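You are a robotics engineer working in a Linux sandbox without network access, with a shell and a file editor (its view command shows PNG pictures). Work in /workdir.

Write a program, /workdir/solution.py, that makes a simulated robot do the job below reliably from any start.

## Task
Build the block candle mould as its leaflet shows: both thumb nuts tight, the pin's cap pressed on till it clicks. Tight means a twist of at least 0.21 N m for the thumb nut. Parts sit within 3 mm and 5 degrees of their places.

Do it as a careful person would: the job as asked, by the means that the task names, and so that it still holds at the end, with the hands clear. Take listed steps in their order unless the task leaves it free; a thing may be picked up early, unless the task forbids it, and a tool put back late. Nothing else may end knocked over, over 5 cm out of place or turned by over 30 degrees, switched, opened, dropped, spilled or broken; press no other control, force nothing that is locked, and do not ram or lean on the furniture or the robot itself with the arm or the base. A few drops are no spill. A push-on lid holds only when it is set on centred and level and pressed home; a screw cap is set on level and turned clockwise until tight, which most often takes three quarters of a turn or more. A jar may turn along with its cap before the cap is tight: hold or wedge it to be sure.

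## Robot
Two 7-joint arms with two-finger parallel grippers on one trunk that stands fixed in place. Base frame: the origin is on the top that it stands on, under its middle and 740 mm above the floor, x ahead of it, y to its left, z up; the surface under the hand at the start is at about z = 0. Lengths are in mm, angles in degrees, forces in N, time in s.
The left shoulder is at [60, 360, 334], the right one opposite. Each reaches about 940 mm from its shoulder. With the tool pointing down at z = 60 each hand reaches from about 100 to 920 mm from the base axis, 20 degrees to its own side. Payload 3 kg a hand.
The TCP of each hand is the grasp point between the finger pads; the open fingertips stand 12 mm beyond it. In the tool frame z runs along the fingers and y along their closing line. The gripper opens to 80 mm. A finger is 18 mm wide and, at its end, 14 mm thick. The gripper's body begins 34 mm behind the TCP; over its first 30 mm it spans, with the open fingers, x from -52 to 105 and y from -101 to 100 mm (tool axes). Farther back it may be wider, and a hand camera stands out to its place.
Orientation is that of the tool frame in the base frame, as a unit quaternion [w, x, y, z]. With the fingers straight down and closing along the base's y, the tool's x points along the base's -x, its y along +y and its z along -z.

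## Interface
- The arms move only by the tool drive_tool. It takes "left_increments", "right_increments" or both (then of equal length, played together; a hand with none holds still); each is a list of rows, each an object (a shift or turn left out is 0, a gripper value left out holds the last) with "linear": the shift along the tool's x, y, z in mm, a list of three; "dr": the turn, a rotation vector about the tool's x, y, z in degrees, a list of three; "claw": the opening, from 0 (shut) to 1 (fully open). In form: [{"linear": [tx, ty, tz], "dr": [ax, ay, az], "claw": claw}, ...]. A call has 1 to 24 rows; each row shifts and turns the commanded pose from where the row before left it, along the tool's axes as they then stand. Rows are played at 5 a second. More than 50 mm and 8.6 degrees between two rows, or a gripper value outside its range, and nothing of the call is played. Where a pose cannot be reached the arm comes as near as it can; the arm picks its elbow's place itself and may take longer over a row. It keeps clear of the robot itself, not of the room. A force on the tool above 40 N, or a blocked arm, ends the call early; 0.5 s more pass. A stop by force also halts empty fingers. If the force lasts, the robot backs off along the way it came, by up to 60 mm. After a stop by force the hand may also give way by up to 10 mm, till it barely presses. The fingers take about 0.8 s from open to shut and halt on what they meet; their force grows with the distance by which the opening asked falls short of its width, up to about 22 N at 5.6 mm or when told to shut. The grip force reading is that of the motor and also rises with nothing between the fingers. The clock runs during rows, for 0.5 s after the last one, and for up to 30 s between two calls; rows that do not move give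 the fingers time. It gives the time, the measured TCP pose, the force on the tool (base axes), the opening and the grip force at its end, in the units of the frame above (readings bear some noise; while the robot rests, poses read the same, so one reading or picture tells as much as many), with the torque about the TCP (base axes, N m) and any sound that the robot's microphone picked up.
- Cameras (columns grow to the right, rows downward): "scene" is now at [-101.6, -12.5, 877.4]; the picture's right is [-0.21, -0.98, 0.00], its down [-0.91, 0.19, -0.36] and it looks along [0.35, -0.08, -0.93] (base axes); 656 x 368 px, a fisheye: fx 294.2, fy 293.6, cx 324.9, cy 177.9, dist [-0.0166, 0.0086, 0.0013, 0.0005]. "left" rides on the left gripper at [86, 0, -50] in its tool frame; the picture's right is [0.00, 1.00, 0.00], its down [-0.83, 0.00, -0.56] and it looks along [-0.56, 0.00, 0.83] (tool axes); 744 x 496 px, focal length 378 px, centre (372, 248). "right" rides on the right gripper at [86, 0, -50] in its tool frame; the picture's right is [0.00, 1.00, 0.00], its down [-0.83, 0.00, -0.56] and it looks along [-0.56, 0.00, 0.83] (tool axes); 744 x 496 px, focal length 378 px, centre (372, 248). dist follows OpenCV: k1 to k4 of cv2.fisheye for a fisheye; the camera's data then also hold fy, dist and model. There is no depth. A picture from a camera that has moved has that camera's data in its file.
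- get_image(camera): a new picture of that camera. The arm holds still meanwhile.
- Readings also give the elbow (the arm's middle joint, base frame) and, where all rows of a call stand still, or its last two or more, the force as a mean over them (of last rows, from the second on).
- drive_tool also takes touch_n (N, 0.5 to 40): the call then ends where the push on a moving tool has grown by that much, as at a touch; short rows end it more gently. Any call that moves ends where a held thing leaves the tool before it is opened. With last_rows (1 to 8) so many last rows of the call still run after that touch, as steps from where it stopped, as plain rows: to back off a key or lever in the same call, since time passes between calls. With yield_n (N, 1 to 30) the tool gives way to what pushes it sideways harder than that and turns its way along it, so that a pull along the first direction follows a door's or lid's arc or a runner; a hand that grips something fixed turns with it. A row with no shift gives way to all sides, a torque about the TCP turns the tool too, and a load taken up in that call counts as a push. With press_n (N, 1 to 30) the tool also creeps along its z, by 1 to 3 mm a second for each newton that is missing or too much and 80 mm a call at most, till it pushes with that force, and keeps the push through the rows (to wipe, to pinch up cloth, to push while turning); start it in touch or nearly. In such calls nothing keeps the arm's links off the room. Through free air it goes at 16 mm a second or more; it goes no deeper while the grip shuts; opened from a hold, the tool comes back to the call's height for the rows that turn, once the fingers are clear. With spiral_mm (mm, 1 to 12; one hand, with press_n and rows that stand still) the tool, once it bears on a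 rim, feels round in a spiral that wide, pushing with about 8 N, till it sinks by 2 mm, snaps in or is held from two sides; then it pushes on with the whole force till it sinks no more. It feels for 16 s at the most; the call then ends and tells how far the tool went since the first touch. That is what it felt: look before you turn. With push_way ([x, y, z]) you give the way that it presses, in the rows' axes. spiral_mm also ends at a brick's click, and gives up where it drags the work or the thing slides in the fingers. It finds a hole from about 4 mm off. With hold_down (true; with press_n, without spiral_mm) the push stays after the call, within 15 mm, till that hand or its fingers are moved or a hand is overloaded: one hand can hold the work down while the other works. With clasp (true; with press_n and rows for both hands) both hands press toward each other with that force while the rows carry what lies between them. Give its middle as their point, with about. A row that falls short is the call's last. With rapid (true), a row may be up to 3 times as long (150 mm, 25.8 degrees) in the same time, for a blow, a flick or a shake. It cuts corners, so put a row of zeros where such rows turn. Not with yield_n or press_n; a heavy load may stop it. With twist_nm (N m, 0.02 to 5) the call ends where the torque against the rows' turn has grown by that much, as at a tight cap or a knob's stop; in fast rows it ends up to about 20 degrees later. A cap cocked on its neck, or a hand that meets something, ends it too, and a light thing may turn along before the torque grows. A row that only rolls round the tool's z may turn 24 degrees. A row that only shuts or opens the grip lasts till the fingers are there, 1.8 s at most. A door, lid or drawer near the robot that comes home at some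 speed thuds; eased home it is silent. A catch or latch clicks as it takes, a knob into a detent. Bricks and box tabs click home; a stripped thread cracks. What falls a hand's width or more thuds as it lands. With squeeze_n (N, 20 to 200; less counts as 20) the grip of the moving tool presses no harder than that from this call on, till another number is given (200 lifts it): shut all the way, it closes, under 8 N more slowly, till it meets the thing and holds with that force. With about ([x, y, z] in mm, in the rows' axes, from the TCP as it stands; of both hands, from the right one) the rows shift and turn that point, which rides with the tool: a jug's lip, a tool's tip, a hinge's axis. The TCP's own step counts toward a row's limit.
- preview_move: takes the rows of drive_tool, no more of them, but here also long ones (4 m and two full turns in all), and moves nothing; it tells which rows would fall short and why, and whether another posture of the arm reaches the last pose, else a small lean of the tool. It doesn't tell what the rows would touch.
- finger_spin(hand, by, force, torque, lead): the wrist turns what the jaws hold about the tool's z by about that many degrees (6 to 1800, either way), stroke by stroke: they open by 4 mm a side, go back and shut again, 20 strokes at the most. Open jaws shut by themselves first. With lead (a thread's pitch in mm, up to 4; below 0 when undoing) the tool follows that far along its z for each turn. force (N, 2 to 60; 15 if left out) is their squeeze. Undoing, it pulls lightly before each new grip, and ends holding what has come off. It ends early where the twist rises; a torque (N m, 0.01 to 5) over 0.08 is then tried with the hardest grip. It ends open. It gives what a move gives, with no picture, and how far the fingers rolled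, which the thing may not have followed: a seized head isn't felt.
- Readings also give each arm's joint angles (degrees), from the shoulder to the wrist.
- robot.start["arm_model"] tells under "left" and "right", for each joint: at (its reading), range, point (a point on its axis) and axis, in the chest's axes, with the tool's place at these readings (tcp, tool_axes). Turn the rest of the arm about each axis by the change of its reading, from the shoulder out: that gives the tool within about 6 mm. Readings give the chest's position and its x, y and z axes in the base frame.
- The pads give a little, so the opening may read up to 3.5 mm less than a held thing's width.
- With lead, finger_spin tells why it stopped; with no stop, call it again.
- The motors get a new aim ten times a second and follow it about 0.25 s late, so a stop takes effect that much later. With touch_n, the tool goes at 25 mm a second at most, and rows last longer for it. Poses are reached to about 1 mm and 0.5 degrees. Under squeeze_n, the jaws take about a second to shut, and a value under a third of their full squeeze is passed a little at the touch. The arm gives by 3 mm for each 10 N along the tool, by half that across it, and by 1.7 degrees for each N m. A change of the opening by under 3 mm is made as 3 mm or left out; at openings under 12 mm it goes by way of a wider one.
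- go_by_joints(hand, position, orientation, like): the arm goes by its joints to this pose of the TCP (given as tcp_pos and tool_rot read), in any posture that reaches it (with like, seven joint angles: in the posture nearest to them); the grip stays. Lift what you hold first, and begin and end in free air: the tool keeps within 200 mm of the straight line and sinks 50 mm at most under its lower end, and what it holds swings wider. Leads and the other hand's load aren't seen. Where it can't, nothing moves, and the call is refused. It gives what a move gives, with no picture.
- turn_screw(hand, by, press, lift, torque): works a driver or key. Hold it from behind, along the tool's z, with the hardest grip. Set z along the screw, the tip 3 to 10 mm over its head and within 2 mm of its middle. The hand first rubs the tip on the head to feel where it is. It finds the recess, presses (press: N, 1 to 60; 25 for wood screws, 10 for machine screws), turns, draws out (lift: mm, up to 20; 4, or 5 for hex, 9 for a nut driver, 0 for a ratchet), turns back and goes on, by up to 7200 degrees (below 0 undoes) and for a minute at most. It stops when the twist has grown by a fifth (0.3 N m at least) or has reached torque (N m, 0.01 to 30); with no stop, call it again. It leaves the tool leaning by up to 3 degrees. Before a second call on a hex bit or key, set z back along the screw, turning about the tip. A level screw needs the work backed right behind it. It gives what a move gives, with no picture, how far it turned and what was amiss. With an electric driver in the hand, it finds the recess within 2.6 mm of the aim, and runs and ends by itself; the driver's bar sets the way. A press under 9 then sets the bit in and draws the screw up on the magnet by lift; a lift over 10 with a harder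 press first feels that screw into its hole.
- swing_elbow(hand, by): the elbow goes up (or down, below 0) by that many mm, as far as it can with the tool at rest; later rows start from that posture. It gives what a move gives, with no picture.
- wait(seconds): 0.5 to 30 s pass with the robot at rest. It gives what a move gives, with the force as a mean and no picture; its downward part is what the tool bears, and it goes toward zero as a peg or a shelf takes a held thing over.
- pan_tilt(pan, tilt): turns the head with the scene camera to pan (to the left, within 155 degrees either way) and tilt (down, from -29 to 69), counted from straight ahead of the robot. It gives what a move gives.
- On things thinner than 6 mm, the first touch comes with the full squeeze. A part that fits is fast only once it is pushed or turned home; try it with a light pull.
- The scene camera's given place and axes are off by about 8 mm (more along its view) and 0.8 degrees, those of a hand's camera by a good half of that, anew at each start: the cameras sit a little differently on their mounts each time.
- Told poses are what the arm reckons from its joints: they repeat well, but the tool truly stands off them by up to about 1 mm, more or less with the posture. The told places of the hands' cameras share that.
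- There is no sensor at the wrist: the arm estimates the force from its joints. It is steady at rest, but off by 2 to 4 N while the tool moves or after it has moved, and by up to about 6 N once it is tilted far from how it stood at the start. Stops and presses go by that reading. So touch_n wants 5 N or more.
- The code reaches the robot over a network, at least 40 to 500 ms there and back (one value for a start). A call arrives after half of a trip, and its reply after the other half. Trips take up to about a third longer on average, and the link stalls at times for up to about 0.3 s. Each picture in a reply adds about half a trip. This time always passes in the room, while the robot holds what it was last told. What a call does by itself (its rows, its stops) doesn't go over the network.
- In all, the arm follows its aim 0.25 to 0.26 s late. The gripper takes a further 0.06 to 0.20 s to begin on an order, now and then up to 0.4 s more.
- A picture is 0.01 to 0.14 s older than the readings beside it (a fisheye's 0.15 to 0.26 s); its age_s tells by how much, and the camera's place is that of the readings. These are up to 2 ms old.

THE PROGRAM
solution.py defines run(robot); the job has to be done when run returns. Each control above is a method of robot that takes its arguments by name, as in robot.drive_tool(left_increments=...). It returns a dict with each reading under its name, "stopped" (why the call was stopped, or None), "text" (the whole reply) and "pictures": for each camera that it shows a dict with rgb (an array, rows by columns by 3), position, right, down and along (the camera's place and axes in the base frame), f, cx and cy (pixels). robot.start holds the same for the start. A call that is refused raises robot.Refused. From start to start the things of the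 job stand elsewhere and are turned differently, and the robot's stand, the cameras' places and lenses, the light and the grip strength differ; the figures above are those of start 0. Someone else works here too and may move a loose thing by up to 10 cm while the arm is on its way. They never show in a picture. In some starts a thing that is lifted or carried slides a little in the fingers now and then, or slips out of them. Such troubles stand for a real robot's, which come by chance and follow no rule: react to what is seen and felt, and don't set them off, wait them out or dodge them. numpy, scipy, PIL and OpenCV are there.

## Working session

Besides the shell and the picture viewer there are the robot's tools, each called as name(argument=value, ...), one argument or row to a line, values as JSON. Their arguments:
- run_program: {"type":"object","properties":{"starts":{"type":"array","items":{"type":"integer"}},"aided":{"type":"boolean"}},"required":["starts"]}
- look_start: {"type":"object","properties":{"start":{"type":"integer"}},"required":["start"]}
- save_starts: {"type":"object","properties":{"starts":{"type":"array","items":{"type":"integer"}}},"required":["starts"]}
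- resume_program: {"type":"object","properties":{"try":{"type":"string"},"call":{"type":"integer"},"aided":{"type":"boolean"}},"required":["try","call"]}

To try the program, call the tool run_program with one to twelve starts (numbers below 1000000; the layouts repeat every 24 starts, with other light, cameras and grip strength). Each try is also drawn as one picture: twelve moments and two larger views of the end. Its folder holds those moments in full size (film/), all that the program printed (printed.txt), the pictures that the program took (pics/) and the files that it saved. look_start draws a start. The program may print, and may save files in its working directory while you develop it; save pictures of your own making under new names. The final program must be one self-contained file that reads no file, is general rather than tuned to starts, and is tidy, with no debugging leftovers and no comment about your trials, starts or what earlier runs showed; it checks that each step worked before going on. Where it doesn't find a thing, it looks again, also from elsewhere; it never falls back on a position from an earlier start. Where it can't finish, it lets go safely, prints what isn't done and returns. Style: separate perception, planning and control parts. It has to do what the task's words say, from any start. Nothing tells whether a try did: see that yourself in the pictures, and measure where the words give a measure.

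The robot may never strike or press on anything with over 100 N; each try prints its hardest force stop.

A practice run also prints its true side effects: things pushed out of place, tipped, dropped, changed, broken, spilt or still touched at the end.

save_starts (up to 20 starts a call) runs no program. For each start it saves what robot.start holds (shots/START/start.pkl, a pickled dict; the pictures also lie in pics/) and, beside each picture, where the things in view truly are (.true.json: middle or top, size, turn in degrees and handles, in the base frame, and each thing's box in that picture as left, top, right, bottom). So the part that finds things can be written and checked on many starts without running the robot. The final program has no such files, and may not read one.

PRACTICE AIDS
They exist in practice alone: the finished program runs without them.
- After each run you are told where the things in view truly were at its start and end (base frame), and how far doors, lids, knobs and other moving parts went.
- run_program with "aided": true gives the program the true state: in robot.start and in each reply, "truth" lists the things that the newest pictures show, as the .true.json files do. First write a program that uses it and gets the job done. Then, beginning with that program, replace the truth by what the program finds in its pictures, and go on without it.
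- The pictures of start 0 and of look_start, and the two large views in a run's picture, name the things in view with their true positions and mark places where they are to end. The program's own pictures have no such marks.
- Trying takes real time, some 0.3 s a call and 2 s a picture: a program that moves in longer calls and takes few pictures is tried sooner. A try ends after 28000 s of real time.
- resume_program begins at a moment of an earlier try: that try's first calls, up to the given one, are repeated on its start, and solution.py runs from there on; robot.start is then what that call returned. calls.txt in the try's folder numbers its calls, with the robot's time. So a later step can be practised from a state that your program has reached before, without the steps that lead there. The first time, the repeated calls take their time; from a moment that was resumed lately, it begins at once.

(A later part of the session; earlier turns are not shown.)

run_program(
  starts=[132,133,134,135,136,137,138,139,140,141,142,143],
  aided=false,
)

```text
start 132: the program ran to its end; ended at 1932 s after 941 calls; force stops 0; side effects: none; picture: runs/063_start132/film.png
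truly, at the start (base frame, mm): mould base middle [387.0, -308.0, 69.0], turned 99.0 degrees; mould pad middle [181.0, -353.0, 7.0], turned 30.0 degrees; corner post middle [364.0, -33.0, 55.0], turned -91.0 degrees; corner post middle [364.0, -83.0, 55.0], turned -91.0 degrees; corner post middle [314.0, -32.0, 55.0], turned -91.0 degrees; corner post middle [314.0, -82.0, 55.0], turned -91.0 degrees; fluted mould wall middle [264.0, -56.0, 48.0], turned -91.0 degrees; fluted mould wall middle [226.0, -56.0, 48.0], turned -91.0 degrees; smooth mould wall middle [188.0, -55.0, 48.0], turned -91.0 degrees; smooth mould wall middle [150.0, -55.0, 48.0], turned -91.0 degrees; top frame middle [408.0, -535.0, 17.0], turned -102.0 degrees; centring bar middle [322.0, -517.0, 16.0], turned -102.0 degrees; thumb nut middle [207.0, -232.0, 7.0], turned 6.0 degrees; frame rest middle [382.0, -530.0, 6.0], turned -102.0 degrees; white interlocking candle middle [405.0, 48.0, 17.0], turned -85.0 degrees; brown interlocking candle middle [405.0, 140.0, 17.0], turned -96.0 degrees
truly, at the end (base frame, mm): mould base middle [388.0, -308.0, 69.0], turned 99.0 degrees; mould pad middle [388.0, -308.0, 24.0], turned -81.0 degrees; wick pin middle [388.0, -308.0, 85.0], turned 104.0 degrees; corner post middle [429.0, -338.0, 57.0], turned -82.0 degrees; corner post middle [347.0, -278.0, 57.0], turned -171.0 degrees; corner post middle [357.0, -349.0, 57.0], turned -81.0 degrees; corner post middle [418.0, -267.0, 57.0], turned 99.0 degrees; fluted mould wall middle [383.0, -272.0, 64.0], turned 9.0 degrees; fluted mould wall middle [394.0, -343.0, 64.0], turned -171.0 degrees; smooth mould wall middle [423.0, -303.0, 64.0], turned -81.0 degrees; smooth mould wall middle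 [352.0, -313.0, 64.0], turned -82.0 degrees; top frame middle [388.0, -308.0, 112.0], turned 99.0 degrees; centring bar middle [388.0, -309.0, 121.0], turned 99.0 degrees; thumb nut middle [376.0, -231.0, 132.0], turned 126.0 degrees; thumb nut middle [399.0, -385.0, 132.0], turned -17.0 degrees
truly, parts that move: light switch rocker turns from -7 (shut) to 7 (open) degrees: 7 at the start, 7 to 7 on the way, 7 at the end
Trouble: there is no free way for the right arm.
The mould is built.

start 133: the program ran to its end; ended at 1886 s after 948 calls; force stops 0; side effects: none; picture: runs/063_start133/film.png
truly, at the start (base frame, mm): mould base middle [191.0, -74.0, 69.0], turned 15.0 degrees; mould pad middle [352.0, -73.0, 7.0], turned 59.0 degrees; corner post middle [316.0, 225.0, 55.0], turned -74.0 degrees; corner post middle [329.0, 176.0, 55.0], turned -74.0 degrees; corner post middle [268.0, 211.0, 55.0], turned -74.0 degrees; corner post middle [281.0, 163.0, 55.0], turned -74.0 degrees; fluted mould wall middle [226.0, 174.0, 48.0], turned -74.0 degrees; fluted mould wall middle [190.0, 164.0, 48.0], turned -74.0 degrees; smooth mould wall middle [153.0, 153.0, 48.0], turned -74.0 degrees; smooth mould wall middle [117.0, 143.0, 48.0], turned -74.0 degrees; top frame middle [357.0, -283.0, 17.0], turned -96.0 degrees; centring bar middle [270.0, -274.0, 16.0], turned -96.0 degrees; thumb nut middle [355.0, -150.0, 7.0], turned -19.0 degrees; thumb nut middle [202.0, -245.0, 7.0], turned 32.0 degrees; light switch rocker middle [735.0, -200.0, 453.0], turned to 7.0 degrees (shut -7.0, open 7.0); mould leaflet middle [565.0, -19.0, 133.0], turned -89.0 degrees
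truly, at the end (base frame, mm): mould base middle [191.0, -74.0, 69.0], turned 15.0 degrees; mould pad middle [191.0, -74.0, 24.0], turned 105.0 degrees; wick pin middle [192.0, -74.0, 85.0], turned 173.0 degrees; corner post middle [147.0, -48.0, 57.0], turned 104.0 degrees; corner post middle [165.0, -118.0, 57.0], turned -165.0 degrees; fluted mould wall middle [226.0, -64.0, 64.0], turned 105.0 degrees; fluted mould wall middle [156.0, -83.0, 64.0], turned -75.0 degrees; smooth mould wall middle [200.0, -108.0, 64.0], turned 15.0 degrees; top frame middle [190.0, -74.0, 112.0], turned 15.0 degrees; centring bar middle [190.0, -73.0, 121.0], turned -165.0 degrees; thumb nut middle [115.0, -94.0, 132.0], turned 41.0 degrees; thumb nut middle [266.0, -54.0, 132.0], turned -86.0 degrees
truly, parts that move: light switch rocker turns from -7 (shut) to 7 (open) degrees: 7 at the start, 7 to 7 on the way, 7 at the end
The mould is built.

start 134: the program ran to its end; ended at 1712 s after 889 calls; force stops 0; side effects: none; picture: runs/063_start134/film.png
truly, at the start (base frame, mm): mould base middle [304.0, -81.0, 69.0], turned -91.0 degrees; mould pad middle [447.0, -27.0, 7.0], turned 42.0 degrees; corner post middle [461.0, 165.0, 55.0], turned -93.0 degrees; corner post middle [459.0, 115.0, 55.0], turned -93.0 degrees; corner post middle [411.0, 168.0, 55.0], turned -93.0 degrees; corner post middle [409.0, 118.0, 55.0], turned -93.0 degrees; fluted mould wall middle [360.0, 145.0, 48.0], turned -93.0 degrees; fluted mould wall middle [322.0, 147.0, 48.0], turned -93.0 degrees; smooth mould wall middle [284.0, 149.0, 48.0], turned -93.0 degrees; smooth mould wall middle [246.0, 151.0, 48.0], turned -93.0 degrees; top frame middle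 [454.0, -288.0, 17.0], turned -82.0 degrees; centring bar middle [366.0, -300.0, 16.0], turned -82.0 degrees; thumb nut middle [47.0, -212.0, 7.0], turned -95.0 degrees; thumb nut middle [266.0, -307.0, 7.0], turned 30.0 degrees; light switch rocker middle [785.0, -250.0, 453.0], turned to 7.0 degrees (shut -7.0, open 7.0); mould leaflet middle [640.0, -68.0, 133.0], turned -89.0 degrees
truly, at the end (base frame, mm): mould base middle [304.0, -81.0, 69.0], turned -91.0 degrees; mould pad middle [304.0, -80.0, 24.0], turned 179.0 degrees; wick pin middle [305.0, -80.0, 85.0], turned -2.0 degrees; corner post middle [339.0, -117.0, 57.0], turned -2.0 degrees; corner post middle [269.0, -45.0, 57.0], turned -91.0 degrees; corner post middle [341.0, -46.0, 57.0], turned 89.0 degrees; corner post middle [267.0, -116.0, 57.0], turned 179.0 degrees; fluted mould wall middle [305.0, -46.0, 64.0], turned 179.0 degrees; smooth mould wall middle [268.0, -80.0, 64.0], turned 89.0 degrees; smooth mould wall middle [340.0, -82.0, 64.0], turned 89.0 degrees; top frame middle [304.0, -81.0, 112.0], turned -91.0 degrees; centring bar middle [304.0, -80.0, 121.0], turned 89.0 degrees; thumb nut middle [305.0, -3.0, 132.0], turned 105.0 degrees; thumb nut middle [302.0, -159.0, 132.0], turned 165.0 degrees; pin cap middle [305.0, -80.0, 144.0], turned -70.0 degrees
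truly, parts that move: light switch rocker turns from -7 (shut) to 7 (open) degrees: 7 at the start, 7 to 7 on the way, 7 at the end
Trouble: there is no free way for the left arm.
The mould is built.

start 135: the program ran to its end; ended at 1104 s after 593 calls; force stops 0; side effects: none; picture: runs/063_start135/film.png
truly, at the start (base frame, mm): mould base middle [326.0, -393.0, 69.0], turned -131.0 degrees; wick pin middle [415.0, -224.0, 64.0], turned 90.0 degrees; corner post middle [441.0, -122.0, 55.0], turned -90.0 degrees; corner post middle [440.0, -172.0, 55.0], turned -90.0 degrees; corner post middle [391.0, -122.0, 55.0], turned -90.0 degrees; corner post middle [390.0, -172.0, 55.0], turned -90.0 degrees; fluted mould wall middle [340.0, -147.0, 48.0], turned -90.0 degrees; fluted mould wall middle [302.0, -147.0, 48.0], turned -90.0 degrees; smooth mould wall middle [264.0, -147.0, 48.0], turned -90.0 degrees; smooth mould wall middle [226.0, -147.0, 48.0], turned -90.0 degrees; top frame middle [434.0, -652.0, 17.0], turned -92.0 degrees; centring bar middle [346.0, -649.0, 16.0], turned -92.0 degrees; puzzle leaflet middle [604.0, 190.0, 133.0], turned -90.0 degrees; white interlocking candle middle [405.0, -52.0, 17.0], turned -85.0 degrees; brown interlocking candle middle [405.0, 40.0, 17.0], turned -96.0 degrees; frame rest middle [408.0, -651.0, 6.0], turned -92.0 degrees
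truly, at the end (base frame, mm): mould base middle [364.0, -406.0, 69.0], turned -129.0 degrees; mould pad middle [364.0, -406.0, 24.0], turned -40.0 degrees; wick pin middle [364.0, -407.0, 85.0], turned -100.0 degrees; corner post middle [369.0, -457.0, 57.0], turned 141.0 degrees; corner post middle [415.0, -401.0, 57.0], turned -129.0 degrees; corner post middle [359.0, -356.0, 57.0], turned -39.0 degrees; corner post middle [313.0, -412.0, 57.0], turned 141.0 degrees; fluted mould wall middle [388.0, -379.0, 64.0], turned 140.0 degrees; fluted mould wall middle [341.0, -434.0, 64.0], turned 140.0 degrees; smooth mould wall middle [265.0, -147.0, 48.0], turned -90.0 degrees; smooth mould wall middle [227.0, -147.0, 48.0], turned -90.0 degrees; top frame middle [434.0, -652.0, 17.0], turned -92.0 degrees; centring bar middle [346.0, -649.0, 16.0], turned -92.0 degrees; thumb nut middle [201.0, -658.0, 7.0], turned 35.0 degrees; thumb nut middle [129.0, -709.0, 7.0], turned -15.0 degrees; pin cap middle [137.0, -631.0, 8.0], turned 70.0 degrees
truly, parts that move: light switch rocker turns from -7 (shut) to 7 (open) degrees: 7 at the start, 7 to 7 on the way, 7 at the end
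Trouble: the fingers closed to 43 mm on the pad.
Trouble: the fluted wall is held up at the mouth of its place.
Trouble: the fluted wall is held up at the mouth of its place.
Trouble: the fluted wall is held up at the mouth of its place.
Trouble: the fluted wall is held up at the mouth of its place.
Trouble: neither arm has a way to take the fluted wall to its place.
Trouble: neither arm has a way to take the fluted wall to its place.
Giving up: one step has failed too often.
Not done: the fluted wall is not in its place, the smooth wall is not in its place, the smooth wall is not in its place, the frame is not in its place, the bar is not in its place, the nut is not in its place, the nut is not in its place, the cap is not in its place.

start 136: the program ran to its end; ended at 2276 s after 1194 calls; force stops 0; side effects: none; picture: runs/063_start136/film.png
truly, at the start (base frame, mm): mould base middle [309.0, -168.0, 69.0], turned -83.0 degrees; corner post middle [368.0, 99.0, 55.0], turned -99.0 degrees; corner post middle [360.0, 50.0, 55.0], turned -99.0 degrees; corner post middle [319.0, 107.0, 55.0], turned -99.0 degrees; corner post middle [310.0, 58.0, 55.0], turned -99.0 degrees; fluted mould wall middle [265.0, 90.0, 48.0], turned -99.0 degrees; fluted mould wall middle [228.0, 97.0, 48.0], turned -99.0 degrees; smooth mould wall middle [190.0, 103.0, 48.0], turned -99.0 degrees; smooth mould wall middle [153.0, 109.0, 48.0], turned -99.0 degrees; top frame middle [424.0, -393.0, 17.0], turned -95.0 degrees; centring bar middle [337.0, -385.0, 16.0], turned -95.0 degrees; thumb nut middle [444.0, -137.0, 7.0], turned -71.0 degrees; thumb nut middle [137.0, -204.0, 7.0], turned -50.0 degrees; pin cap middle [422.0, -219.0, 8.0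], turned -17.0 degrees; frame rest middle [398.0, -391.0, 6.0], turned -95.0 degrees; mould leaflet middle [627.0, -244.0, 133.0], turned -91.0 degrees
truly, at the end (base frame, mm): mould base middle [310.0, -168.0, 69.0], turned -85.0 degrees; mould pad middle [310.0, -168.0, 24.0], turned -175.0 degrees; wick pin middle [311.0, -168.0, 85.0], turned -169.0 degrees; corner post middle [342.0, -129.0, 57.0], turned 5.0 degrees; corner post middle [271.0, -136.0, 57.0], turned 94.0 degrees; corner post middle [277.0, -207.0, 57.0], turned -175.0 degrees; corner post middle [349.0, -201.0, 57.0], turned 5.0 degrees; fluted mould wall middle [313.0, -204.0, 64.0], turned -175.0 degrees; fluted mould wall middle [307.0, -133.0, 64.0], turned 5.0 degrees; smooth mould wall middle [345.0, -164.0, 64.0], turned -85.0 degrees; smooth mould wall middle [274.0, -171.0, 64.0], turned -85.0 degrees; top frame middle [310.0, -167.0, 112.0], turned -85.0 degrees; centring bar middle [310.0, -167.0, 121.0], turned 95.0 degrees; thumb nut middle [317.0, -246.0, 132.0], turned -110.0 degrees; thumb nut middle [303.0, -91.0, 132.0], turned -59.0 degrees
truly, parts that move: light switch rocker turns from -7 (shut) to 7 (open) degrees: 7 at the start, 7 to 7 on the way, 7 at the end
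Trouble: the right hand was stopped: stopped in row 6 (right hand): the held thing left the tool; the commanded pose is now the measured one.
The pad is no longer in the fingers.
The pad is found 15 mm from where it was thought to be, tilted by 0 degrees.
Trouble: the right arm was stopped: stopped (right hand): the held thing left the tool; the commanded pose is now the measured one.
The post is no longer in the fingers.
The post is found 90 mm from where it was thought to be, tilted by 90 degrees.
The post is found 2 mm from where it was thought to be, tilted by 90 degrees.
Trouble: the right hand was stopped: stopped in row 6 (right hand): the held thing left the tool; the commanded pose is now the measured one.
The post is no longer in the fingers.
The post is found 6 mm from where it was thought to be, tilted by 90 degrees.
Trouble: the nut is not seen where it should be.
The nut is found 64 mm from where it was thought to be, tilted by 0 degrees.
Trouble: the left hand was stopped: stopped in row 5 (left hand): the held thing left the tool; the commanded pose is now the measured one.
The nut is no longer in the fingers.
The nut is found 36 mm from where it was thought to be, tilted by 178 degrees.
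The nut is found 1 mm from where it was thought to be, tilted by 90 degrees.
The mould is built.

start 137: the program ran to its end; ended at 1663 s after 910 calls; force stops 0; side effects: none; picture: runs/063_start137/film.png
truly, at the start (base frame, mm): mould base middle [295.0, -106.0, 69.0], turned -95.0 degrees; mould pad middle [419.0, -55.0, 7.0], turned -73.0 degrees; corner post middle [419.0, 159.0, 55.0], turned -93.0 degrees; corner post middle [417.0, 109.0, 55.0], turned -93.0 degrees; corner post middle [369.0, 162.0, 55.0], turned -93.0 degrees; corner post middle [367.0, 112.0, 55.0], turned -93.0 degrees; fluted mould wall middle [318.0, 139.0, 48.0], turned -93.0 degrees; fluted mould wall middle [280.0, 140.0, 48.0], turned -93.0 degrees; smooth mould wall middle [242.0, 142.0, 48.0], turned -93.0 degrees; smooth mould wall middle [204.0, 144.0, 48.0], turned -93.0 degrees; top frame middle [411.0, -316.0, 17.0], turned -90.0 degrees; centring bar middle [323.0, -316.0, 16.0], turned -90.0 degrees; thumb nut middle [51.0, -125.0, 7.0], turned -175.0 degrees; thumb nut middle [273.0, -413.0, 7.0], turned -178.0 degrees; mould leaflet middle [601.0, -213.0, 133.0], turned -95.0 degrees; light switch rocker middle [785.0, -250.0, 453.0], turned to 7.0 degrees (shut -7.0, open 7.0)
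truly, at the end (base frame, mm): mould base middle [294.0, -105.0, 69.0], turned -95.0 degrees; mould pad middle [294.0, -105.0, 24.0], turned -95.0 degrees; wick pin middle [293.0, -105.0, 85.0], turned -73.0 degrees; corner post middle [327.0, -144.0, 57.0], turned -3.0 degrees; corner post middle [333.0, -73.0, 57.0], turned 85.0 degrees; corner post middle [262.0, -67.0, 57.0], turned -95.0 degrees; corner post middle [256.0, -138.0, 57.0], turned 175.0 degrees; fluted mould wall middle [292.0, -141.0, 64.0], turned -4.0 degrees; smooth mould wall middle [259.0, -103.0, 64.0], turned 85.0 degrees; smooth mould wall middle [330.0, -108.0, 64.0], turned -95.0 degrees; top frame middle [295.0, -106.0, 112.0], turned -95.0 degrees; centring bar middle [294.0, -105.0, 121.0], turned -95.0 degrees; thumb nut middle [301.0, -27.0, 132.0], turned -80.0 degrees; thumb nut middle [288.0, -183.0, 132.0], turned -167.0 degrees; pin cap middle [293.0, -105.0, 144.0], turned -180.0 degrees
truly, parts that move: light switch rocker turns from -7 (shut) to 7 (open) degrees: 7 at the start, 7 to 7 on the way, 7 at the end
Trouble: there is no free way for the left arm.
The mould is built.

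start 138: the program ran to its end; ended at 810 s after 459 calls; force stops 0; side effects: none; picture: runs/063_start138/film.png
truly, at the start (base frame, mm): mould base middle [255.0, -106.0, 69.0], turned 61.0 degrees; mould pad middle [417.0, -164.0, 7.0], turned 3.0 degrees; corner post middle [347.0, 162.0, 55.0], turned -96.0 degrees; corner post middle [342.0, 112.0, 55.0], turned -96.0 degrees; corner post middle [298.0, 167.0, 55.0], turned -96.0 degrees; corner post middle [293.0, 117.0, 55.0], turned -96.0 degrees; fluted mould wall middle [245.0, 147.0, 48.0], turned -96.0 degrees; fluted mould wall middle [208.0, 151.0, 48.0], turned -96.0 degrees; smooth mould wall middle [170.0, 155.0, 48.0], turned -96.0 degrees; smooth mould wall middle [132.0, 159.0, 48.0], turned -96.0 degrees; top frame middle [405.0, -340.0, 17.0], turned -99.0 degrees; centring bar middle [318.0, -326.0, 16.0], turned -99.0 degrees; thumb nut middle [170.0, -251.0, 7.0], turned 92.0 degrees; thumb nut middle [209.0, -375.0, 7.0], turned -28.0 degrees; light switch rocker middle [785.0, -250.0, 453.0], turned to 7.0 degrees (shut -7.0, open 7.0); mould leaflet middle [594.0, -103.0, 133.0], turned -93.0 degrees
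truly, at the end (base frame, mm): mould base middle [255.0, -106.0, 69.0], turned 61.0 degrees; mould pad middle [255.0, -106.0, 24.0], turned -119.0 degrees; wick pin middle [255.0, -106.0, 85.0], turned 166.0 degrees; corner post middle [270.0, -155.0, 57.0], turned -29.0 degrees; corner post middle [304.0, -92.0, 57.0], turned -28.0 degrees; corner post middle [207.0, -121.0, 57.0], turned -119.0 degrees; corner post middle [241.0, -57.0, 57.0], turned -29.0 degrees; fluted mould wall middle [150.0, 309.0, 2.0], turned 159.0 degrees; fluted mould wall middle [208.0, 151.0, 48.0], turned -96.0 degrees; smooth mould wall middle [170.0, 155.0, 48.0], turned -96.0 degrees; smooth mould wall middle [132.0, 159.0, 48.0], turned -96.0 degrees; top frame middle [405.0, -340.0, 17.0], turned -99.0 degrees; centring bar middle [318.0, -326.0, 16.0], turned -99.0 degrees; thumb nut middle [439.0, 60.0, 7.0], turned -155.0 degrees; thumb nut middle [209.0, -375.0, 7.0], turned -28.0 degrees
truly, parts that move: light switch rocker turns from -7 (shut) to 7 (open) degrees: 7 at the start, 7 to 7 on the way, 7 at the end
Trouble: the right arm was stopped: stopped (right hand): the held thing left the tool; the commanded pose is now the measured one.
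The fluted wall is no longer in the fingers.
Giving up: no picture shows the fluted wall any more.
Not done: the fluted wall is not in its place, the fluted wall is not in its place, the smooth wall is not in its place, the smooth wall is not in its place, the frame is not in its place, the bar is not in its place, the nut is not in its place, the nut is not in its place, the cap is not in its place.

start 139: the program ran to its end; ended at 1972 s after 946 calls; force stops 0; side effects: none; picture: runs/063_start139/film.png
truly, at the start (base frame, mm): mould base middle [349.0, -123.0, 69.0], turned -29.0 degrees; mould pad middle [164.0, -139.0, 7.0], turned -25.0 degrees; corner post middle [330.0, 150.0, 55.0], turned -91.0 degrees; corner post middle [330.0, 100.0, 55.0], turned -91.0 degrees; corner post middle [280.0, 151.0, 55.0], turned -91.0 degrees; corner post middle [280.0, 101.0, 55.0], turned -91.0 degrees; fluted mould wall middle [230.0, 127.0, 48.0], turned -91.0 degrees; fluted mould wall middle [192.0, 127.0, 48.0], turned -91.0 degrees; smooth mould wall middle [154.0, 128.0, 48.0], turned -91.0 degrees; smooth mould wall middle [116.0, 128.0, 48.0], turned -91.0 degrees; top frame middle [402.0, -344.0, 17.0], turned -86.0 degrees; centring bar middle [315.0, -350.0, 16.0], turned -86.0 degrees; thumb nut middle [260.0, -415.0, 7.0], turned -135.0 degrees; thumb nut middle [185.0, -240.0, 7.0], turned 87.0 degrees; light switch rocker middle [785.0, -250.0, 453.0], turned to 7.0 degrees (shut -7.0, open 7.0); mould leaflet middle [618.0, -142.0, 133.0], turned -95.0 degrees
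truly, at the end (base frame, mm): mould base middle [348.0, -125.0, 69.0], turned -28.0 degrees; mould pad middle [348.0, -125.0, 24.0], turned -118.0 degrees; wick pin middle [348.0, -125.0, 85.0], turned 129.0 degrees; corner post middle [397.0, -110.0, 57.0], turned 152.0 degrees; corner post middle [300.0, -140.0, 57.0], turned -118.0 degrees; corner post middle [334.0, -76.0, 57.0], turned -28.0 degrees; fluted mould wall middle [317.0, -108.0, 64.0], turned 62.0 degrees; fluted mould wall middle [380.0, -141.0, 64.0], turned -118.0 degrees; smooth mould wall middle [365.0, -93.0, 64.0], turned 152.0 degrees; smooth mould wall middle [331.0, -156.0, 64.0], turned 152.0 degrees; top frame middle [348.0, -124.0, 112.0], turned -29.0 degrees; centring bar middle [348.0, -125.0, 121.0], turned -28.0 degrees; thumb nut middle [417.0, -162.0, 132.0], turned -126.0 degrees; thumb nut middle [280.0, -88.0, 132.0], turned -11.0 degrees; pin cap middle [348.0, -125.0, 144.0], turned 21.0 degrees
truly, parts that move: light switch rocker turns from -7 (shut) to 7 (open) degrees: 7 at the start, 7 to 7 on the way, 7 at the end
Trouble: the right hand was stopped: stopped in row 5 (right hand): the held thing left the tool; the commanded pose is now the measured one.
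The pad is no longer in the fingers.
The pad is found 15 mm from where it was thought to be, tilted by 1 degrees.
Trouble: the right hand was stopped: stopped in row 6 (right hand): the held thing left the tool; the commanded pose is now the measured one.
The frame is no longer in the fingers.
The cap is found 2 mm from where it was thought to be, tilted by 0 degrees.
The frame is found 59 mm from where it was thought to be, tilted by 0 degrees.
The mould is built.

start 140: the program ran to its end; ended at 1838 s after 1044 calls; force stops 0; side effects: none; picture: runs/063_start140/film.png
truly, at the start (base frame, mm): mould base middle [308.0, -413.0, 69.0], turned -169.0 degrees; wick pin middle [340.0, -227.0, 64.0], turned 94.0 degrees; corner post middle [358.0, -123.0, 55.0], turned -86.0 degrees; corner post middle [362.0, -173.0, 55.0], turned -86.0 degrees; corner post middle [308.0, -127.0, 55.0], turned -86.0 degrees; corner post middle [312.0, -177.0, 55.0], turned -86.0 degrees; fluted mould wall middle [260.0, -155.0, 48.0], turned -86.0 degrees; fluted mould wall middle [222.0, -158.0, 48.0], turned -86.0 degrees; smooth mould wall middle [184.0, -161.0, 48.0], turned -86.0 degrees; smooth mould wall middle [146.0, -163.0, 48.0], turned -86.0 degrees; top frame middle [440.0, -628.0, 17.0], turned -88.0 degrees; centring bar middle [352.0, -631.0, 16.0], turned -88.0 degrees; thumb nut middle [472.0, -444.0, 7.0], turned -165.0 degrees; pin cap middle [253.0, -536.0, 8.0], turned 122.0 degrees; white interlocking candle middle [405.0, -52.0, 17.0], turned -85.0 degrees; brown interlocking candle middle [405.0, 40.0, 17.0], turned -96.0 degrees
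truly, at the end (base frame, mm): mould base middle [341.0, -432.0, 69.0], turned -167.0 degrees; mould pad middle [341.0, -431.0, 24.0], turned 13.0 degrees; wick pin middle [342.0, -431.0, 85.0], turned 59.0 degrees; corner post middle [314.0, -475.0, 57.0], turned -167.0 degrees; corner post middle [384.0, -458.0, 57.0], turned -77.0 degrees; corner post middle [298.0, -405.0, 57.0], turned 103.0 degrees; corner post middle [368.0, -389.0, 57.0], turned -77.0 degrees; fluted mould wall middle [376.0, -424.0, 64.0], turned -77.0 degrees; fluted mould wall middle [306.0, -440.0, 64.0], turned -77.0 degrees; smooth mould wall middle [349.0, -467.0, 64.0], turned -167.0 degrees; smooth mould wall middle [333.0, -397.0, 64.0], turned 14.0 degrees; top frame middle [341.0, -432.0, 112.0], turned 13.0 degrees; centring bar middle [342.0, -433.0, 123.0], turned 13.0 degrees; thumb nut middle [417.0, -414.0, 134.0], turned 68.0 degrees; thumb nut middle [265.0, -449.0, 134.0], turned 13.0 degrees; pin cap middle [342.0, -431.0, 144.0], turned -179.0 degrees
truly, parts that move: light switch rocker turns from -7 (shut) to 7 (open) degrees: 7 at the start, 7 to 7 on the way, 7 at the end
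A nut has come to bear too soon.
A nut has come to bear too soon.
The mould is built.

start 141: the program ran to its end; ended at 1965 s after 942 calls; force stops 0; side effects: none; picture: runs/063_start141/film.png
truly, at the start (base frame, mm): mould base middle [349.0, -392.0, 69.0], turned -180.0 degrees; wick pin middle [435.0, -266.0, 64.0], turned 95.0 degrees; corner post middle [450.0, -162.0, 55.0], turned -85.0 degrees; corner post middle [455.0, -212.0, 55.0], turned -85.0 degrees; corner post middle [400.0, -167.0, 55.0], turned -85.0 degrees; corner post middle [405.0, -217.0, 55.0], turned -85.0 degrees; fluted mould wall middle [353.0, -197.0, 48.0], turned -85.0 degrees; fluted mould wall middle [315.0, -200.0, 48.0], turned -85.0 degrees; smooth mould wall middle [277.0, -204.0, 48.0], turned -85.0 degrees; smooth mould wall middle [240.0, -207.0, 48.0], turned -85.0 degrees; top frame middle [430.0, -621.0, 17.0], turned -86.0 degrees; centring bar middle [343.0, -628.0, 16.0], turned -86.0 degrees; pin cap middle [313.0, -483.0, 8.0], turned -157.0 degrees; frame rest middle [404.0, -623.0, 6.0], turned -86.0 degrees; mould leaflet middle [614.0, -367.0, 133.0], turned -95.0 degrees; puzzle leaflet middle [604.0, 190.0, 133.0], turned -90.0 degrees
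truly, at the end (base frame, mm): mould base middle [349.0, -391.0, 69.0], turned -180.0 degrees; mould pad middle [350.0, -391.0, 24.0], turned 90.0 degrees; wick pin middle [350.0, -391.0, 85.0], turned 111.0 degrees; corner post middle [385.0, -426.0, 57.0], turned 1.0 degrees; corner post middle [313.0, -427.0, 57.0], turned -179.0 degrees; corner post middle [385.0, -355.0, 57.0], turned 0.0 degrees; corner post middle [313.0, -355.0, 57.0], turned -180.0 degrees; fluted mould wall middle [385.0, -390.0, 64.0], turned -89.0 degrees; fluted mould wall middle [313.0, -391.0, 64.0], turned -90.0 degrees; smooth mould wall middle [350.0, -427.0, 64.0], turned -180.0 degrees; smooth mould wall middle [348.0, -355.0, 64.0], turned 1.0 degrees; top frame middle [349.0, -390.0, 112.0], turned 0.0 degrees; centring bar middle [349.0, -391.0, 121.0], turned 0.0 degrees; thumb nut middle [427.0, -390.0, 132.0], turned 58.0 degrees; thumb nut middle [271.0, -391.0, 132.0], turned 68.0 degrees; pin cap middle [350.0, -391.0, 144.0], turned -20.0 degrees
truly, parts that move: light switch rocker turns from -7 (shut) to 7 (open) degrees: 7 at the start, 7 to 7 on the way, 7 at the end
Trouble: the right hand was stopped: stopped in row 4 (right hand): the held thing left the tool; the commanded pose is now the measured one.
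The pad is no longer in the fingers.
The pad is found 49 mm from where it was thought to be, tilted by 0 degrees.
The mould is built.

start 142: the program ran to its end; ended at 1781 s after 940 calls; force stops 0; side effects: none; picture: runs/063_start142/film.png
truly, at the start (base frame, mm): mould base middle [178.0, -53.0, 69.0], turned 126.0 degrees; mould pad middle [369.0, 9.0, 7.0], turned 93.0 degrees; corner post middle [448.0, 230.0, 55.0], turned -91.0 degrees; corner post middle [447.0, 180.0, 55.0], turned -91.0 degrees; corner post middle [398.0, 231.0, 55.0], turned -91.0 degrees; corner post middle [397.0, 181.0, 55.0], turned -91.0 degrees; fluted mould wall middle [348.0, 207.0, 48.0], turned -91.0 degrees; fluted mould wall middle [310.0, 208.0, 48.0], turned -91.0 degrees; smooth mould wall middle [272.0, 208.0, 48.0], turned -91.0 degrees; smooth mould wall middle [234.0, 209.0, 48.0], turned -91.0 degrees; top frame middle [421.0, -280.0, 17.0], turned -90.0 degrees; centring bar middle [333.0, -280.0, 16.0], turned -90.0 degrees; thumb nut middle [235.0, -201.0, 7.0], turned 177.0 degrees; light switch rocker middle [785.0, -200.0, 453.0], turned to 7.0 degrees (shut -7.0, open 7.0); puzzle leaflet middle [604.0, 540.0, 133.0], turned -90.0 degrees; white interlocking candle middle [405.0, 298.0, 17.0], turned -85.0 degrees
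truly, at the end (base frame, mm): mould base middle [178.0, -53.0, 69.0], turned 126.0 degrees; mould pad middle [179.0, -54.0, 24.0], turned 126.0 degrees; wick pin middle [180.0, -53.0, 85.0], turned 163.0 degrees; corner post middle [186.0, -3.0, 57.0], turned 36.0 degrees; corner post middle [228.0, -61.0, 57.0], turned -144.0 degrees; corner post middle [170.0, -104.0, 57.0], turned -142.0 degrees; corner post middle [128.0, -45.0, 57.0], turned 36.0 degrees; fluted mould wall middle [157.0, -24.0, 64.0], turned 36.0 degrees; fluted mould wall middle [199.0, -82.0, 64.0], turned -144.0 degrees; smooth mould wall middle [207.0, -33.0, 64.0], turned 126.0 degrees; smooth mould wall middle [149.0, -74.0, 64.0], turned 126.0 degrees; top frame middle [178.0, -53.0, 112.0], turned -54.0 degrees; centring bar middle [178.0, -53.0, 121.0], turned -54.0 degrees; thumb nut middle [132.0, 10.0, 132.0], turned 81.0 degrees; thumb nut middle [224.0, -116.0, 132.0], turned -135.0 degrees
truly, parts that move: light switch rocker turns from -7 (shut) to 7 (open) degrees: 7 at the start, 7 to 7 on the way, 7 at the end
Trouble: the right hand was stopped: stopped in row 5 (right hand): the held thing left the tool; the commanded pose is now the measured one.
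The pin is no longer in the fingers.
The pin is found 0 mm from where it was thought to be, tilted by 0 degrees.
Trouble: the cap is not seen where it should be.
The cap is found 87 mm from where it was thought to be, tilted by 0 degrees.
The mould is built.

start 143: the program ran to its end; ended at 663 s after 389 calls; force stops 1, the hardest at 40 N; side effects: none; picture: runs/063_start143/film.png
truly, at the start (base frame, mm): mould base middle [329.0, -36.0, 69.0], turned -90.0 degrees; mould pad middle [160.0, 36.0, 7.0], turned 160.0 degrees; corner post middle [423.0, 232.0, 55.0], turned -90.0 degrees; corner post middle [423.0, 182.0, 55.0], turned -90.0 degrees; corner post middle [373.0, 232.0, 55.0], turned -90.0 degrees; corner post middle [373.0, 182.0, 55.0], turned -90.0 degrees; fluted mould wall middle [323.0, 206.0, 48.0], turned -90.0 degrees; fluted mould wall middle [285.0, 206.0, 48.0], turned -90.0 degrees; smooth mould wall middle [247.0, 206.0, 48.0], turned -90.0 degrees; smooth mould wall middle [209.0, 205.0, 48.0], turned -90.0 degrees; top frame middle [358.0, -277.0, 17.0], turned -99.0 degrees; centring bar middle [271.0, -263.0, 16.0], turned -99.0 degrees; thumb nut middle [456.0, -176.0, 7.0], turned -110.0 degrees; thumb nut middle [163.0, -105.0, 7.0], turned 133.0 degrees; mould leaflet middle [614.0, -165.0, 133.0], turned -90.0 degrees; white interlocking candle middle [405.0, 298.0, 17.0], turned -85.0 degrees
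truly, at the end (base frame, mm): mould base middle [329.0, -36.0, 69.0], turned -90.0 degrees; mould pad middle [330.0, -37.0, 24.0], turned 90.0 degrees; corner post middle [365.0, -73.0, 57.0], turned 180.0 degrees; corner post middle [294.0, 0.0, 57.0], turned -1.0 degrees; corner post middle [293.0, -73.0, 57.0], turned 90.0 degrees; corner post middle [366.0, -1.0, 57.0], turned 0.0 degrees; fluted mould wall middle [322.0, 346.0, 2.0], turned 86.0 degrees; fluted mould wall middle [329.0, 0.0, 64.0], turned 180.0 degrees; smooth mould wall middle [247.0, 206.0, 48.0], turned -90.0 degrees; smooth mould wall middle [209.0, 205.0, 48.0], turned -90.0 degrees; centring bar middle [271.0, -263.0, 16.0], turned -99.0 degrees; thumb nut middle [163.0, -105.0, 7.0], turned 133.0 degrees; pin cap middle [230.0, -50.0, 8.0], turned -66.0 degrees; blue interlocking candle middle [241.0, 308.0, 17.0], turned -4.0 degrees; teal interlocking candle middle [310.0, 274.0, 17.0], turned 178.0 degrees; purple interlocking candle middle [240.0, 385.0, 17.0], turned 89.0 degrees
truly, parts that move: light switch rocker turns from -7 (shut) to 7 (open) degrees: 7 at the start, 7 to 7 on the way, 7 at the end
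Trouble: the right hand was stopped: stopped in row 10 (right hand): the held thing left the tool; the commanded pose is now the measured one.
The fluted wall is no longer in the fingers.
The fluted wall is found 183 mm from where it was thought to be, tilted by 90 degrees.
The fluted wall is found 34 mm from where it was thought to be, tilted by 89 degrees.
Trouble: neither arm has a way to take the fluted wall to its place.
Trouble: neither arm has a way to take the fluted wall to its place.
Giving up: one step has failed too often.
Trouble: there is no free way for the right arm.
Not done: the fluted wall is not in its place, the smooth wall is not in its place, the smooth wall is not in its place, the frame is not in its place, the bar is not in its place, the nut is not in its place, the nut is not in its place, the cap is not in its place.
```

```bash
cd /workdir && ls runs/063_start135 runs/063_start135/pics | head -20; sed -n 1,3p runs/063_start135/calls.txt | cut -c1-250; grep -n -i -E "spiral" runs/063_start135/calls.txt | cut -c1-200
```

```text
runs/063_start135:
calls.txt
film
film.png
pics
printed.txt
solution.py

runs/063_start135/pics:
000_left.json
000_left.png
000_right.json
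000_right.png
000_scene.json
000_scene.png
007_right.json
007_right.png
011_right.json
011_right.png
015_right.json
1 1.4 s drive_tool
2 3.3 s drive_tool
3 5.8 s go_by_joints
```

View /workdir/runs/063_start138/film.png

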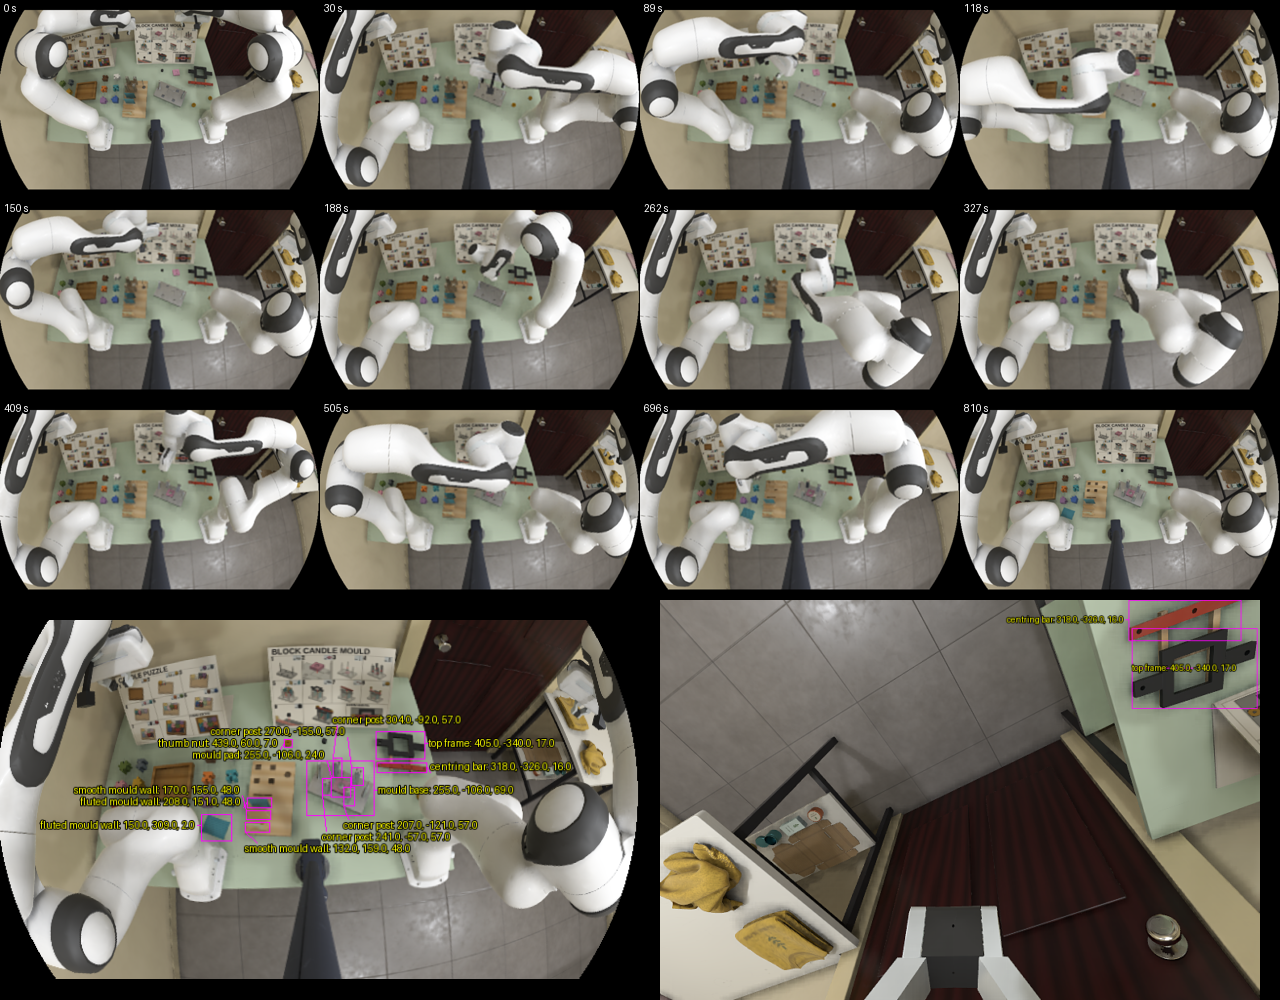

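```bash
cd /workdir && cat src/70_lookout*
```

```text
# Points on the table for pictures from above, each with the yaw of the hand; the later rounds look from elsewhere.
OVERVIEWS = (((350, -430, 0), (350, -60, 0)), ((270, -560, -40), (260, -150, 30)), ((300, -330, 25), (380, -620, 0)))
# Yaws and pitches of the hand for pictures from near by.
SIDES = ((0, 34), (70, 12), (-70, 12), (0, 55), (0, 8), (140, 30), (70, 34), (-70, 34), (-120, 30))
LOOSE = ((BASE, 1), (RACK, 1), (FRAME, 1), (BAR, 1), (PAD, 1), (NUT, 2), (CAP, 1))
UNCALIBRATED = (7, 7, 5, 1, 1, 2)  # how far off a camera may show a thing before its place on the hand is known


def slacks(thing):
    """How far off its place a thing may seem to stand if it was left alone, and how far if it was nudged."""
    yaw = np.degrees(0.3 / thing.kind.girth) if thing.kind.period else 0.01
    if thing.fallen:
        return np.array([0.8, 0.8, 0.8, 0.7, 0.7, yaw]), np.array([2, 2, 2, 2, 2, 3 * yaw])
    if thing.on is None:
        return np.array([1, 1, 0.8, 0.05, 0.05, yaw]), np.array([4, 4, 1.2, 0.1, 0.1, 10 * yaw])
    lean = 1.5 if thing.kind is PIN else 0.4
    return np.array([0.6, 0.6, 0.4, lean, lean, yaw]), np.array([1.5, 1.5, 2.5, 3, 3, 3 * yaw])


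class Lookout:
    """Takes pictures and keeps the scene up to date."""

    def __init__(self, scene, planner, pilot):
        self.scene, self.planner, self.pilot = scene, planner, pilot

    def look_at(self, arm, target, distance, yaw, pitch):
        """A picture of a point from so far away, or None where the arm can't go there."""
        pose = shift(*target) @ turn(z=yaw) @ FINGERS_DOWN @ turn(y=pitch)
        pose = pose @ shift(*-carry(arm.told_mount, [0, 0, distance]))
        clutter = self.scene.clutter()
        postures, strain = self.planner.stances(arm.side, pose, clutter)
        if not len(postures) or strain[0] > 4:
            return None
        if arm.grip and min(clutter.distance(carry(pose, arm.load)).min() - 25,
                            *self.planner.load_gaps(arm.side, postures[0], arm.load)) < 0:
            return None
        try:
            self.pilot.travel(arm, postures[0])
        except Refusal:
            return None
        arm.play([{}])
        return arm.look()

    def overview(self, places):
        views = [self.look_at(self.pilot.arms['right'], (x, y, 0), 600, yaw, 34) for x, y, yaw in places]
        return list(filter(None, views))

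    def views_around(self, arm, target):
        """Pictures of a point from near by, from one side after another."""
        for yaw, pitch in SIDES:
            view = self.look_at(arm, target, 400, bearing(arm.model.shoulder, target) + yaw, pitch)
            if view:
                yield view

    def calibrate(self, arm, thing):
        """Finds where the arm's camera sits and how far its joints read off, from pictures of a large thing."""
        shape, blockers, views, poses = thing.kind.shape, self.scene.blockers(thing), [], []
        for view in self.views_around(arm, carry(thing.pose, [0, 0, 20])):
            seen = track([view], shape, thing.pose, UNCALIBRATED, blockers)
            if seen.support > 0.6:
                views.append(view)
                poses.append(seen.pose)
        strays = functools.partial(arm.model.strays, [view.posture for view in views])
        mount, zeros, scatter = calibration(views, poses, strays) if len(views) > 3 else (None, None, np.inf)
        log('calibrated', arm.side, len(views), round(scatter, 2), as_step(inverse(arm.told_mount) @ mount).round(2) if mount is not None else '', zeros)
        if scatter > 1:
            raise Trouble(f'the {arm.side} camera has too few pictures that agree on the {thing.kind.name}')
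        arm.mount, arm.zeros, arm.calibrated = mount, zeros, True
        arm.correct(views)
        pose = track(views, shape, thing.pose, UNCALIBRATED, blockers).pose
        log('  at', as_step(pose).round(2))
        thing.put(levelled(pose, 0))

    def survey(self):
        """Calibrates the right camera and finds all the things of the job."""
        arm, views = self.pilot.arms['right'], []
        for places in OVERVIEWS:
            views += self.overview(places)
            if not arm.calibrated:
                seen = best_of(seen for view in views for seen in Table([view]).find(BASE, ()))
                if seen.support < 0.6:
                    continue
                self.scene.things = [Thing(BASE, seen.pose)]
                try:
                    self.calibrate(arm, self.scene.things[0])
                except Trouble as trouble:
                    print(f'Trouble: {trouble}.')
                    self.scene.things, views = [], []
                    continue
                arm.correct(views)
            self.scene.table = Table(views)
            for kind, count in LOOSE:
                for _ in range(count - len(self.scene.all_of(kind))):
                    self.discover(kind)
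            if not self.missing():
                self.note_surroundings()
                return
        raise Impasse(f'no picture shows the {" or the ".join(self.missing())}')

    def missing(self):
        return [kind.name for kind, count in LOOSE if len(self.scene.all_of(kind)) < count]

    def search(self, kind):
        """The pose of a thing that lies on the table clear of the known things, or None."""
        known, berth = Clutter(self.scene.placed), min(kind.shape.corners[:, :2].max() + 8, 25)
        seen = best_of(seen for seen in self.scene.table.find(kind, self.scene.blockers())
                       if known.distance(seen.pose[:3, 3] + 10 * UP) > berth)
        log('search', kind.name, as_step(seen.pose).round(1), round(seen.support, 2))
        return levelled(seen.pose, kind.rest[2, 3]) if seen.support > 0.45 else None

    def discover(self, kind):
        pose = self.search(kind)
        if pose is not None:
            thing, views = Thing(kind, pose), self.scene.table.views
            self.scene.things.append(thing)
            for slot in rack_slots(thing) if kind is RACK else ():
                rivals = [other for other in rack_slots(thing) if np.allclose(other.place, slot.place)]
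                if slot.kind is max(rivals, key=lambda other: paint_merit(views, other.kind, other.pose)[0]).kind:
                    self.scene.things.append(Thing(slot.kind, slot.place, thing))

    def note_surroundings(self):
        """Adds what the arms must keep clear of: the frame's rest, the leaflets and any other things."""
        scene, table = self.scene, self.scene.table
        frame, bar = scene.all_of(FRAME)[0].pose, scene.all_of(BAR)[0].pose
        side = np.sign(carry(inverse(frame), bar[:3, 3])[1])
        scene.rests = [Seat(FRAME, frame, 0), Seat(BAR, bar, 0)]
        scene.things.append(Thing(REST, upright(*carry(frame, [0, 26 * side, 0])[:2], 0, yaw_of(frame))))
        back = table.covered[table.covered[:, 0] > 430]
        back = back[table.room(back - [18, 0, 0]) > 0]
        for seen in table.find(LEAFLET, scene.blockers(), back, (-102, -78)):
            others = scene.all_of(LEAFLET)
            if len(others) < 2 and all(apart(seen.pose, other.pose) > 400 for other in others):
                scene.things.append(Thing(LEAFLET, seen.pose))
                log('leaflet', seen.pose[:3, 3].round(), round(yaw_of(seen.pose)), round(seen.support, 2))
        scene.strangers = table.strangers(scene.clutter())

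    def shapes_of(self, thing):
        """A thing's own shape and then, as the frame hides most of the base, its shape with the frame on it."""
        shape, frames = thing.kind.shape, [frame for frame in self.scene.all_of(FRAME) if frame.on is thing]
        return [shape, *(shape.joined([(FRAME.shape, frame.place)]) for frame in frames)]

    def follow(self, views, thing):
        """Corrects a thing's pose by some pictures. Gives whether they show it, or None if it is out of sight."""
        for shape in self.shapes_of(thing):
            seen, moved = find_again(views, shape, thing.anchor, *slacks(thing), self.scene.blockers(thing))
            if seen.points < 20:
                return None
            if seen.support >= (0.4 if thing.on or thing.fallen else 0.55):
                break
        else:
            return False
        if moved:
            log('  MOVED', thing.kind.name, as_step(inverse(thing.anchor) @ seen.pose))
            sunk = shift(z=thing.anchor[2, 3] - seen.pose[2, 3]) @ seen.pose
            thing.put(sunk if thing.on or thing.fallen else levelled(sunk, sunk[2, 3]), thing.on)
        thing.drift = inverse(thing.anchor) @ seen.pose
        return True

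    def confirm(self, views, *things):
        """Follows some things, each after what it stands on. The latest picture has to show them, too."""
        for thing in dict.fromkeys(other for thing in things for other in (thing.on, thing) if other):
            if self.follow(views, thing) is False or (len(views) > 1 and not self.shows(views[-1], thing)):
                thing.astray = True
                raise Trouble(f'the {thing.kind.name} is not seen where it should be')

    def confirm_upright(self, views, pin):
        """A stricter check on the pin, which from one side can look much the same once it has toppled."""
        seen = track(views, PIN.shape, pin.anchor, slacks(pin)[0], self.scene.blockers(pin))
        if seen.points >= 80 and seen.support < 0.53:
            pin.astray = True
            raise Trouble('the pin is not seen standing')

    def shows(self, view, thing):
        sightings = (fit([view], shape, thing.pose, thing.pose, slacks(thing)[0], self.scene.blockers(thing), (2, 1.5))
                     for shape in self.shapes_of(thing))
        return any(seen.points < 20 or seen.support > 0.35 for seen in sightings)

    def gauge(self, views, seat):
        """How high a seat's nut stands over its place on the bar."""
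        nut, slack = seat.part, np.array([0.4, 0.4, THREAD / 3, 0.1, 0.1, 0.01])
        seen = track(views, NUT.shape, shift(z=-THREAD / 2) @ seat.pose, slack, self.scene.blockers(nut))
        if seen.support < 0.4:
            nut.astray = True
            raise Trouble('the nut is not seen on its stud')
        nut.put(seen.pose, nut.on)
        log('  gauge', round((seen.pose - seat.pose)[2, 3] + THREAD, 2), seat.strokes)
        return (seen.pose - seat.pose)[2, 3] + THREAD

    def look_round(self, seats):
        """Looks at the whole table again, and from near by for each thing that is astray."""
        scene, views = self.scene, self.overview(OVERVIEWS[0])
        if views:
            scene.table = Table(views)
            for thing in scene.things:
                if thing.on is None and thing.kind not in (LEAFLET, REST) and not thing.astray:
                    thing.astray = self.follow(views, thing) is False
        for thing in scene.things:
            if thing.astray:
                self.hunt(thing, seats)

    def likely_places(self, thing):
        """A thing's last place, a place where the pictures from above show its like, and places all round."""
        yield thing.middle[:2]
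        pose = None if thing.kind in RACKED else self.search(thing.kind)
        if pose is not None:
            yield pose[:2, 3]
        yield from thing.middle[:2] + ring(250, 6)

    def hunt(self, thing, seats):
        """Looks for a thing from near by, at one place after another, till it is sure. Checks on its neighbours."""
        best, best_views = best_of([]), []
        for place in self.likely_places(thing):
            middle = np.r_[np.clip(place, [130, -680], [480, 280]), 0]
            views = list(itertools.islice(self.views_around(self.pilot.arms['right'], middle), 4))
            if len(views) > 1:
                for large in self.scene.placed:
                    if large.kind in (BASE, RACK) and apart(large.pose, shift(*middle)) < 200:
                        self.follow(views, large)
                seen = self.seek(views, thing, middle, seats)
                if seen.support > best.support:
                    best, best_views = seen, views
            if best.support > 0.62:
                break
        if thing.kind is PAD and best_views and all(seat.part is not thing for seat in seats):
            best = self.tell_faces(best_views, best)
        if not self.settle(thing, best):
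            raise Impasse(f'no picture shows the {thing.kind.name} any more')
        for other in self.scene.placed:
            if other.on and apart(other.pose, thing.pose) < 150 and self.follow(best_views, other) is False:
                other.astray = True
                self.settle(other, self.seek(best_views, other, np.r_[other.middle[:2], 0], seats))
                other.astray = False

    def seek(self, views, thing, middle, seats):
        """The best sighting of a thing: at its last place, in a seat or slot, or lying anyhow near a point."""
        scene, kind, blockers = self.scene, thing.kind, self.scene.blockers()
        load = [(part.kind.shape, part.place) for part in scene.things if part.on is thing]
        shape = kind.shape.joined(load) if load else kind.shape
        homes = [thing] + [Thing(kind, shift(z=height) @ seat.place, seat.on)
                           for seat in scene.vacant(kind) + scene.vacant(kind, seats)
                           if apart(seat.pose, shift(*middle)) < 180 for height in np.arange(0, seat.depth, 8)]

        def judged(seen, on=None):
            seen = credit(views, kind, seen, 0 if on else 0.3)
            return Sighting(seen.pose, (seen.support + 0.05 * bool(on)) * (not scene.is_taken(kind, seen.pose)),
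                            seen.points, on)

        found = [judged(track(views, shape, home.anchor, slacks(home)[1], blockers), home.on) for home in homes]
        if all(seen.support < (0.75 if seen.on else 0.8) for seen in found):
            ground = Ground(middle, scene.blockers(*scene.all_of(LEAFLET)))
            for seen in ground.find(views, kind, shape, yaw_of(thing.pose), blockers):
                found.append(judged(seen))
                if found[-1].support > 0.8 and kind.steepest < 180:
                    break
        seen = fullest(kind, found)  # dev
        log('  SEEK', kind.name, as_step(seen.pose).round(1), round(seen.support, 2), seen.on and seen.on.kind.name, sorted(round(float(s.support), 2) for s in found)[-4:])
        return fullest(kind, found)

    def tell_faces(self, views, seen):
        """A sighting of the pad, turned over if a good look at one face shows that the pocket is on the other."""
        middle, normal, over = carry(seen.pose, 7 * UP), seen.pose[:3, 2], shift(z=PAD.height) @ turn(x=180)
        aslant = (self.look_at(self.pilot.arms['right'], middle, 400, bearing((0, 0), normal) + yaw, pitch)
                  for pitch in (-5, 70) for yaw in (0, 180, 30, 210, -30, 150))
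        for view in itertools.chain(views, filter(None, aslant)):
            facing = unit(view.eye - middle) @ normal
            face = seen.pose if facing > 0 else seen.pose @ over
            rim = fit([view], POCKET, face, face, (0.8, 0.8, 0.4, 0.1, 0.1, 0.1), self.scene.blockers(), (3, 2, 1.5))
            log('  FACE', round(facing, 2), rim.points, round(rim.support, 2))
            if abs(facing) > 0.4 and rim.points >= 16:
                pose = face if rim.support > 0.6 else face @ over
                return Sighting(pose, seen.support, seen.points, seen.on if tilt_of(pose) < 45 else None)
        return seen

    @staticmethod
    def settle(thing, seen):
        """Takes a sighting for a thing's new place, if it is good enough. Gives whether it was."""
        if seen.support < 0.48:
            return False
        pose = seen.pose
        if seen.on is None and tilt_of(pose) < (12 if thing.kind.steepest == 180 and pose[2, 3] < 2.5 else 3):
            pose = levelled(pose, pose[2, 3] * (pose[2, 3] > 2.5))
        expected = thing.middle
        thing.put(pose, seen.on)
        thing.astray = False
        print(f'The {thing.kind.name} is found {np.linalg.norm((thing.middle - expected)[:2]):.0f} mm',
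              f'from where it was thought to be, tilted by {tilt_of(pose):.0f} degrees.')
        return True
```

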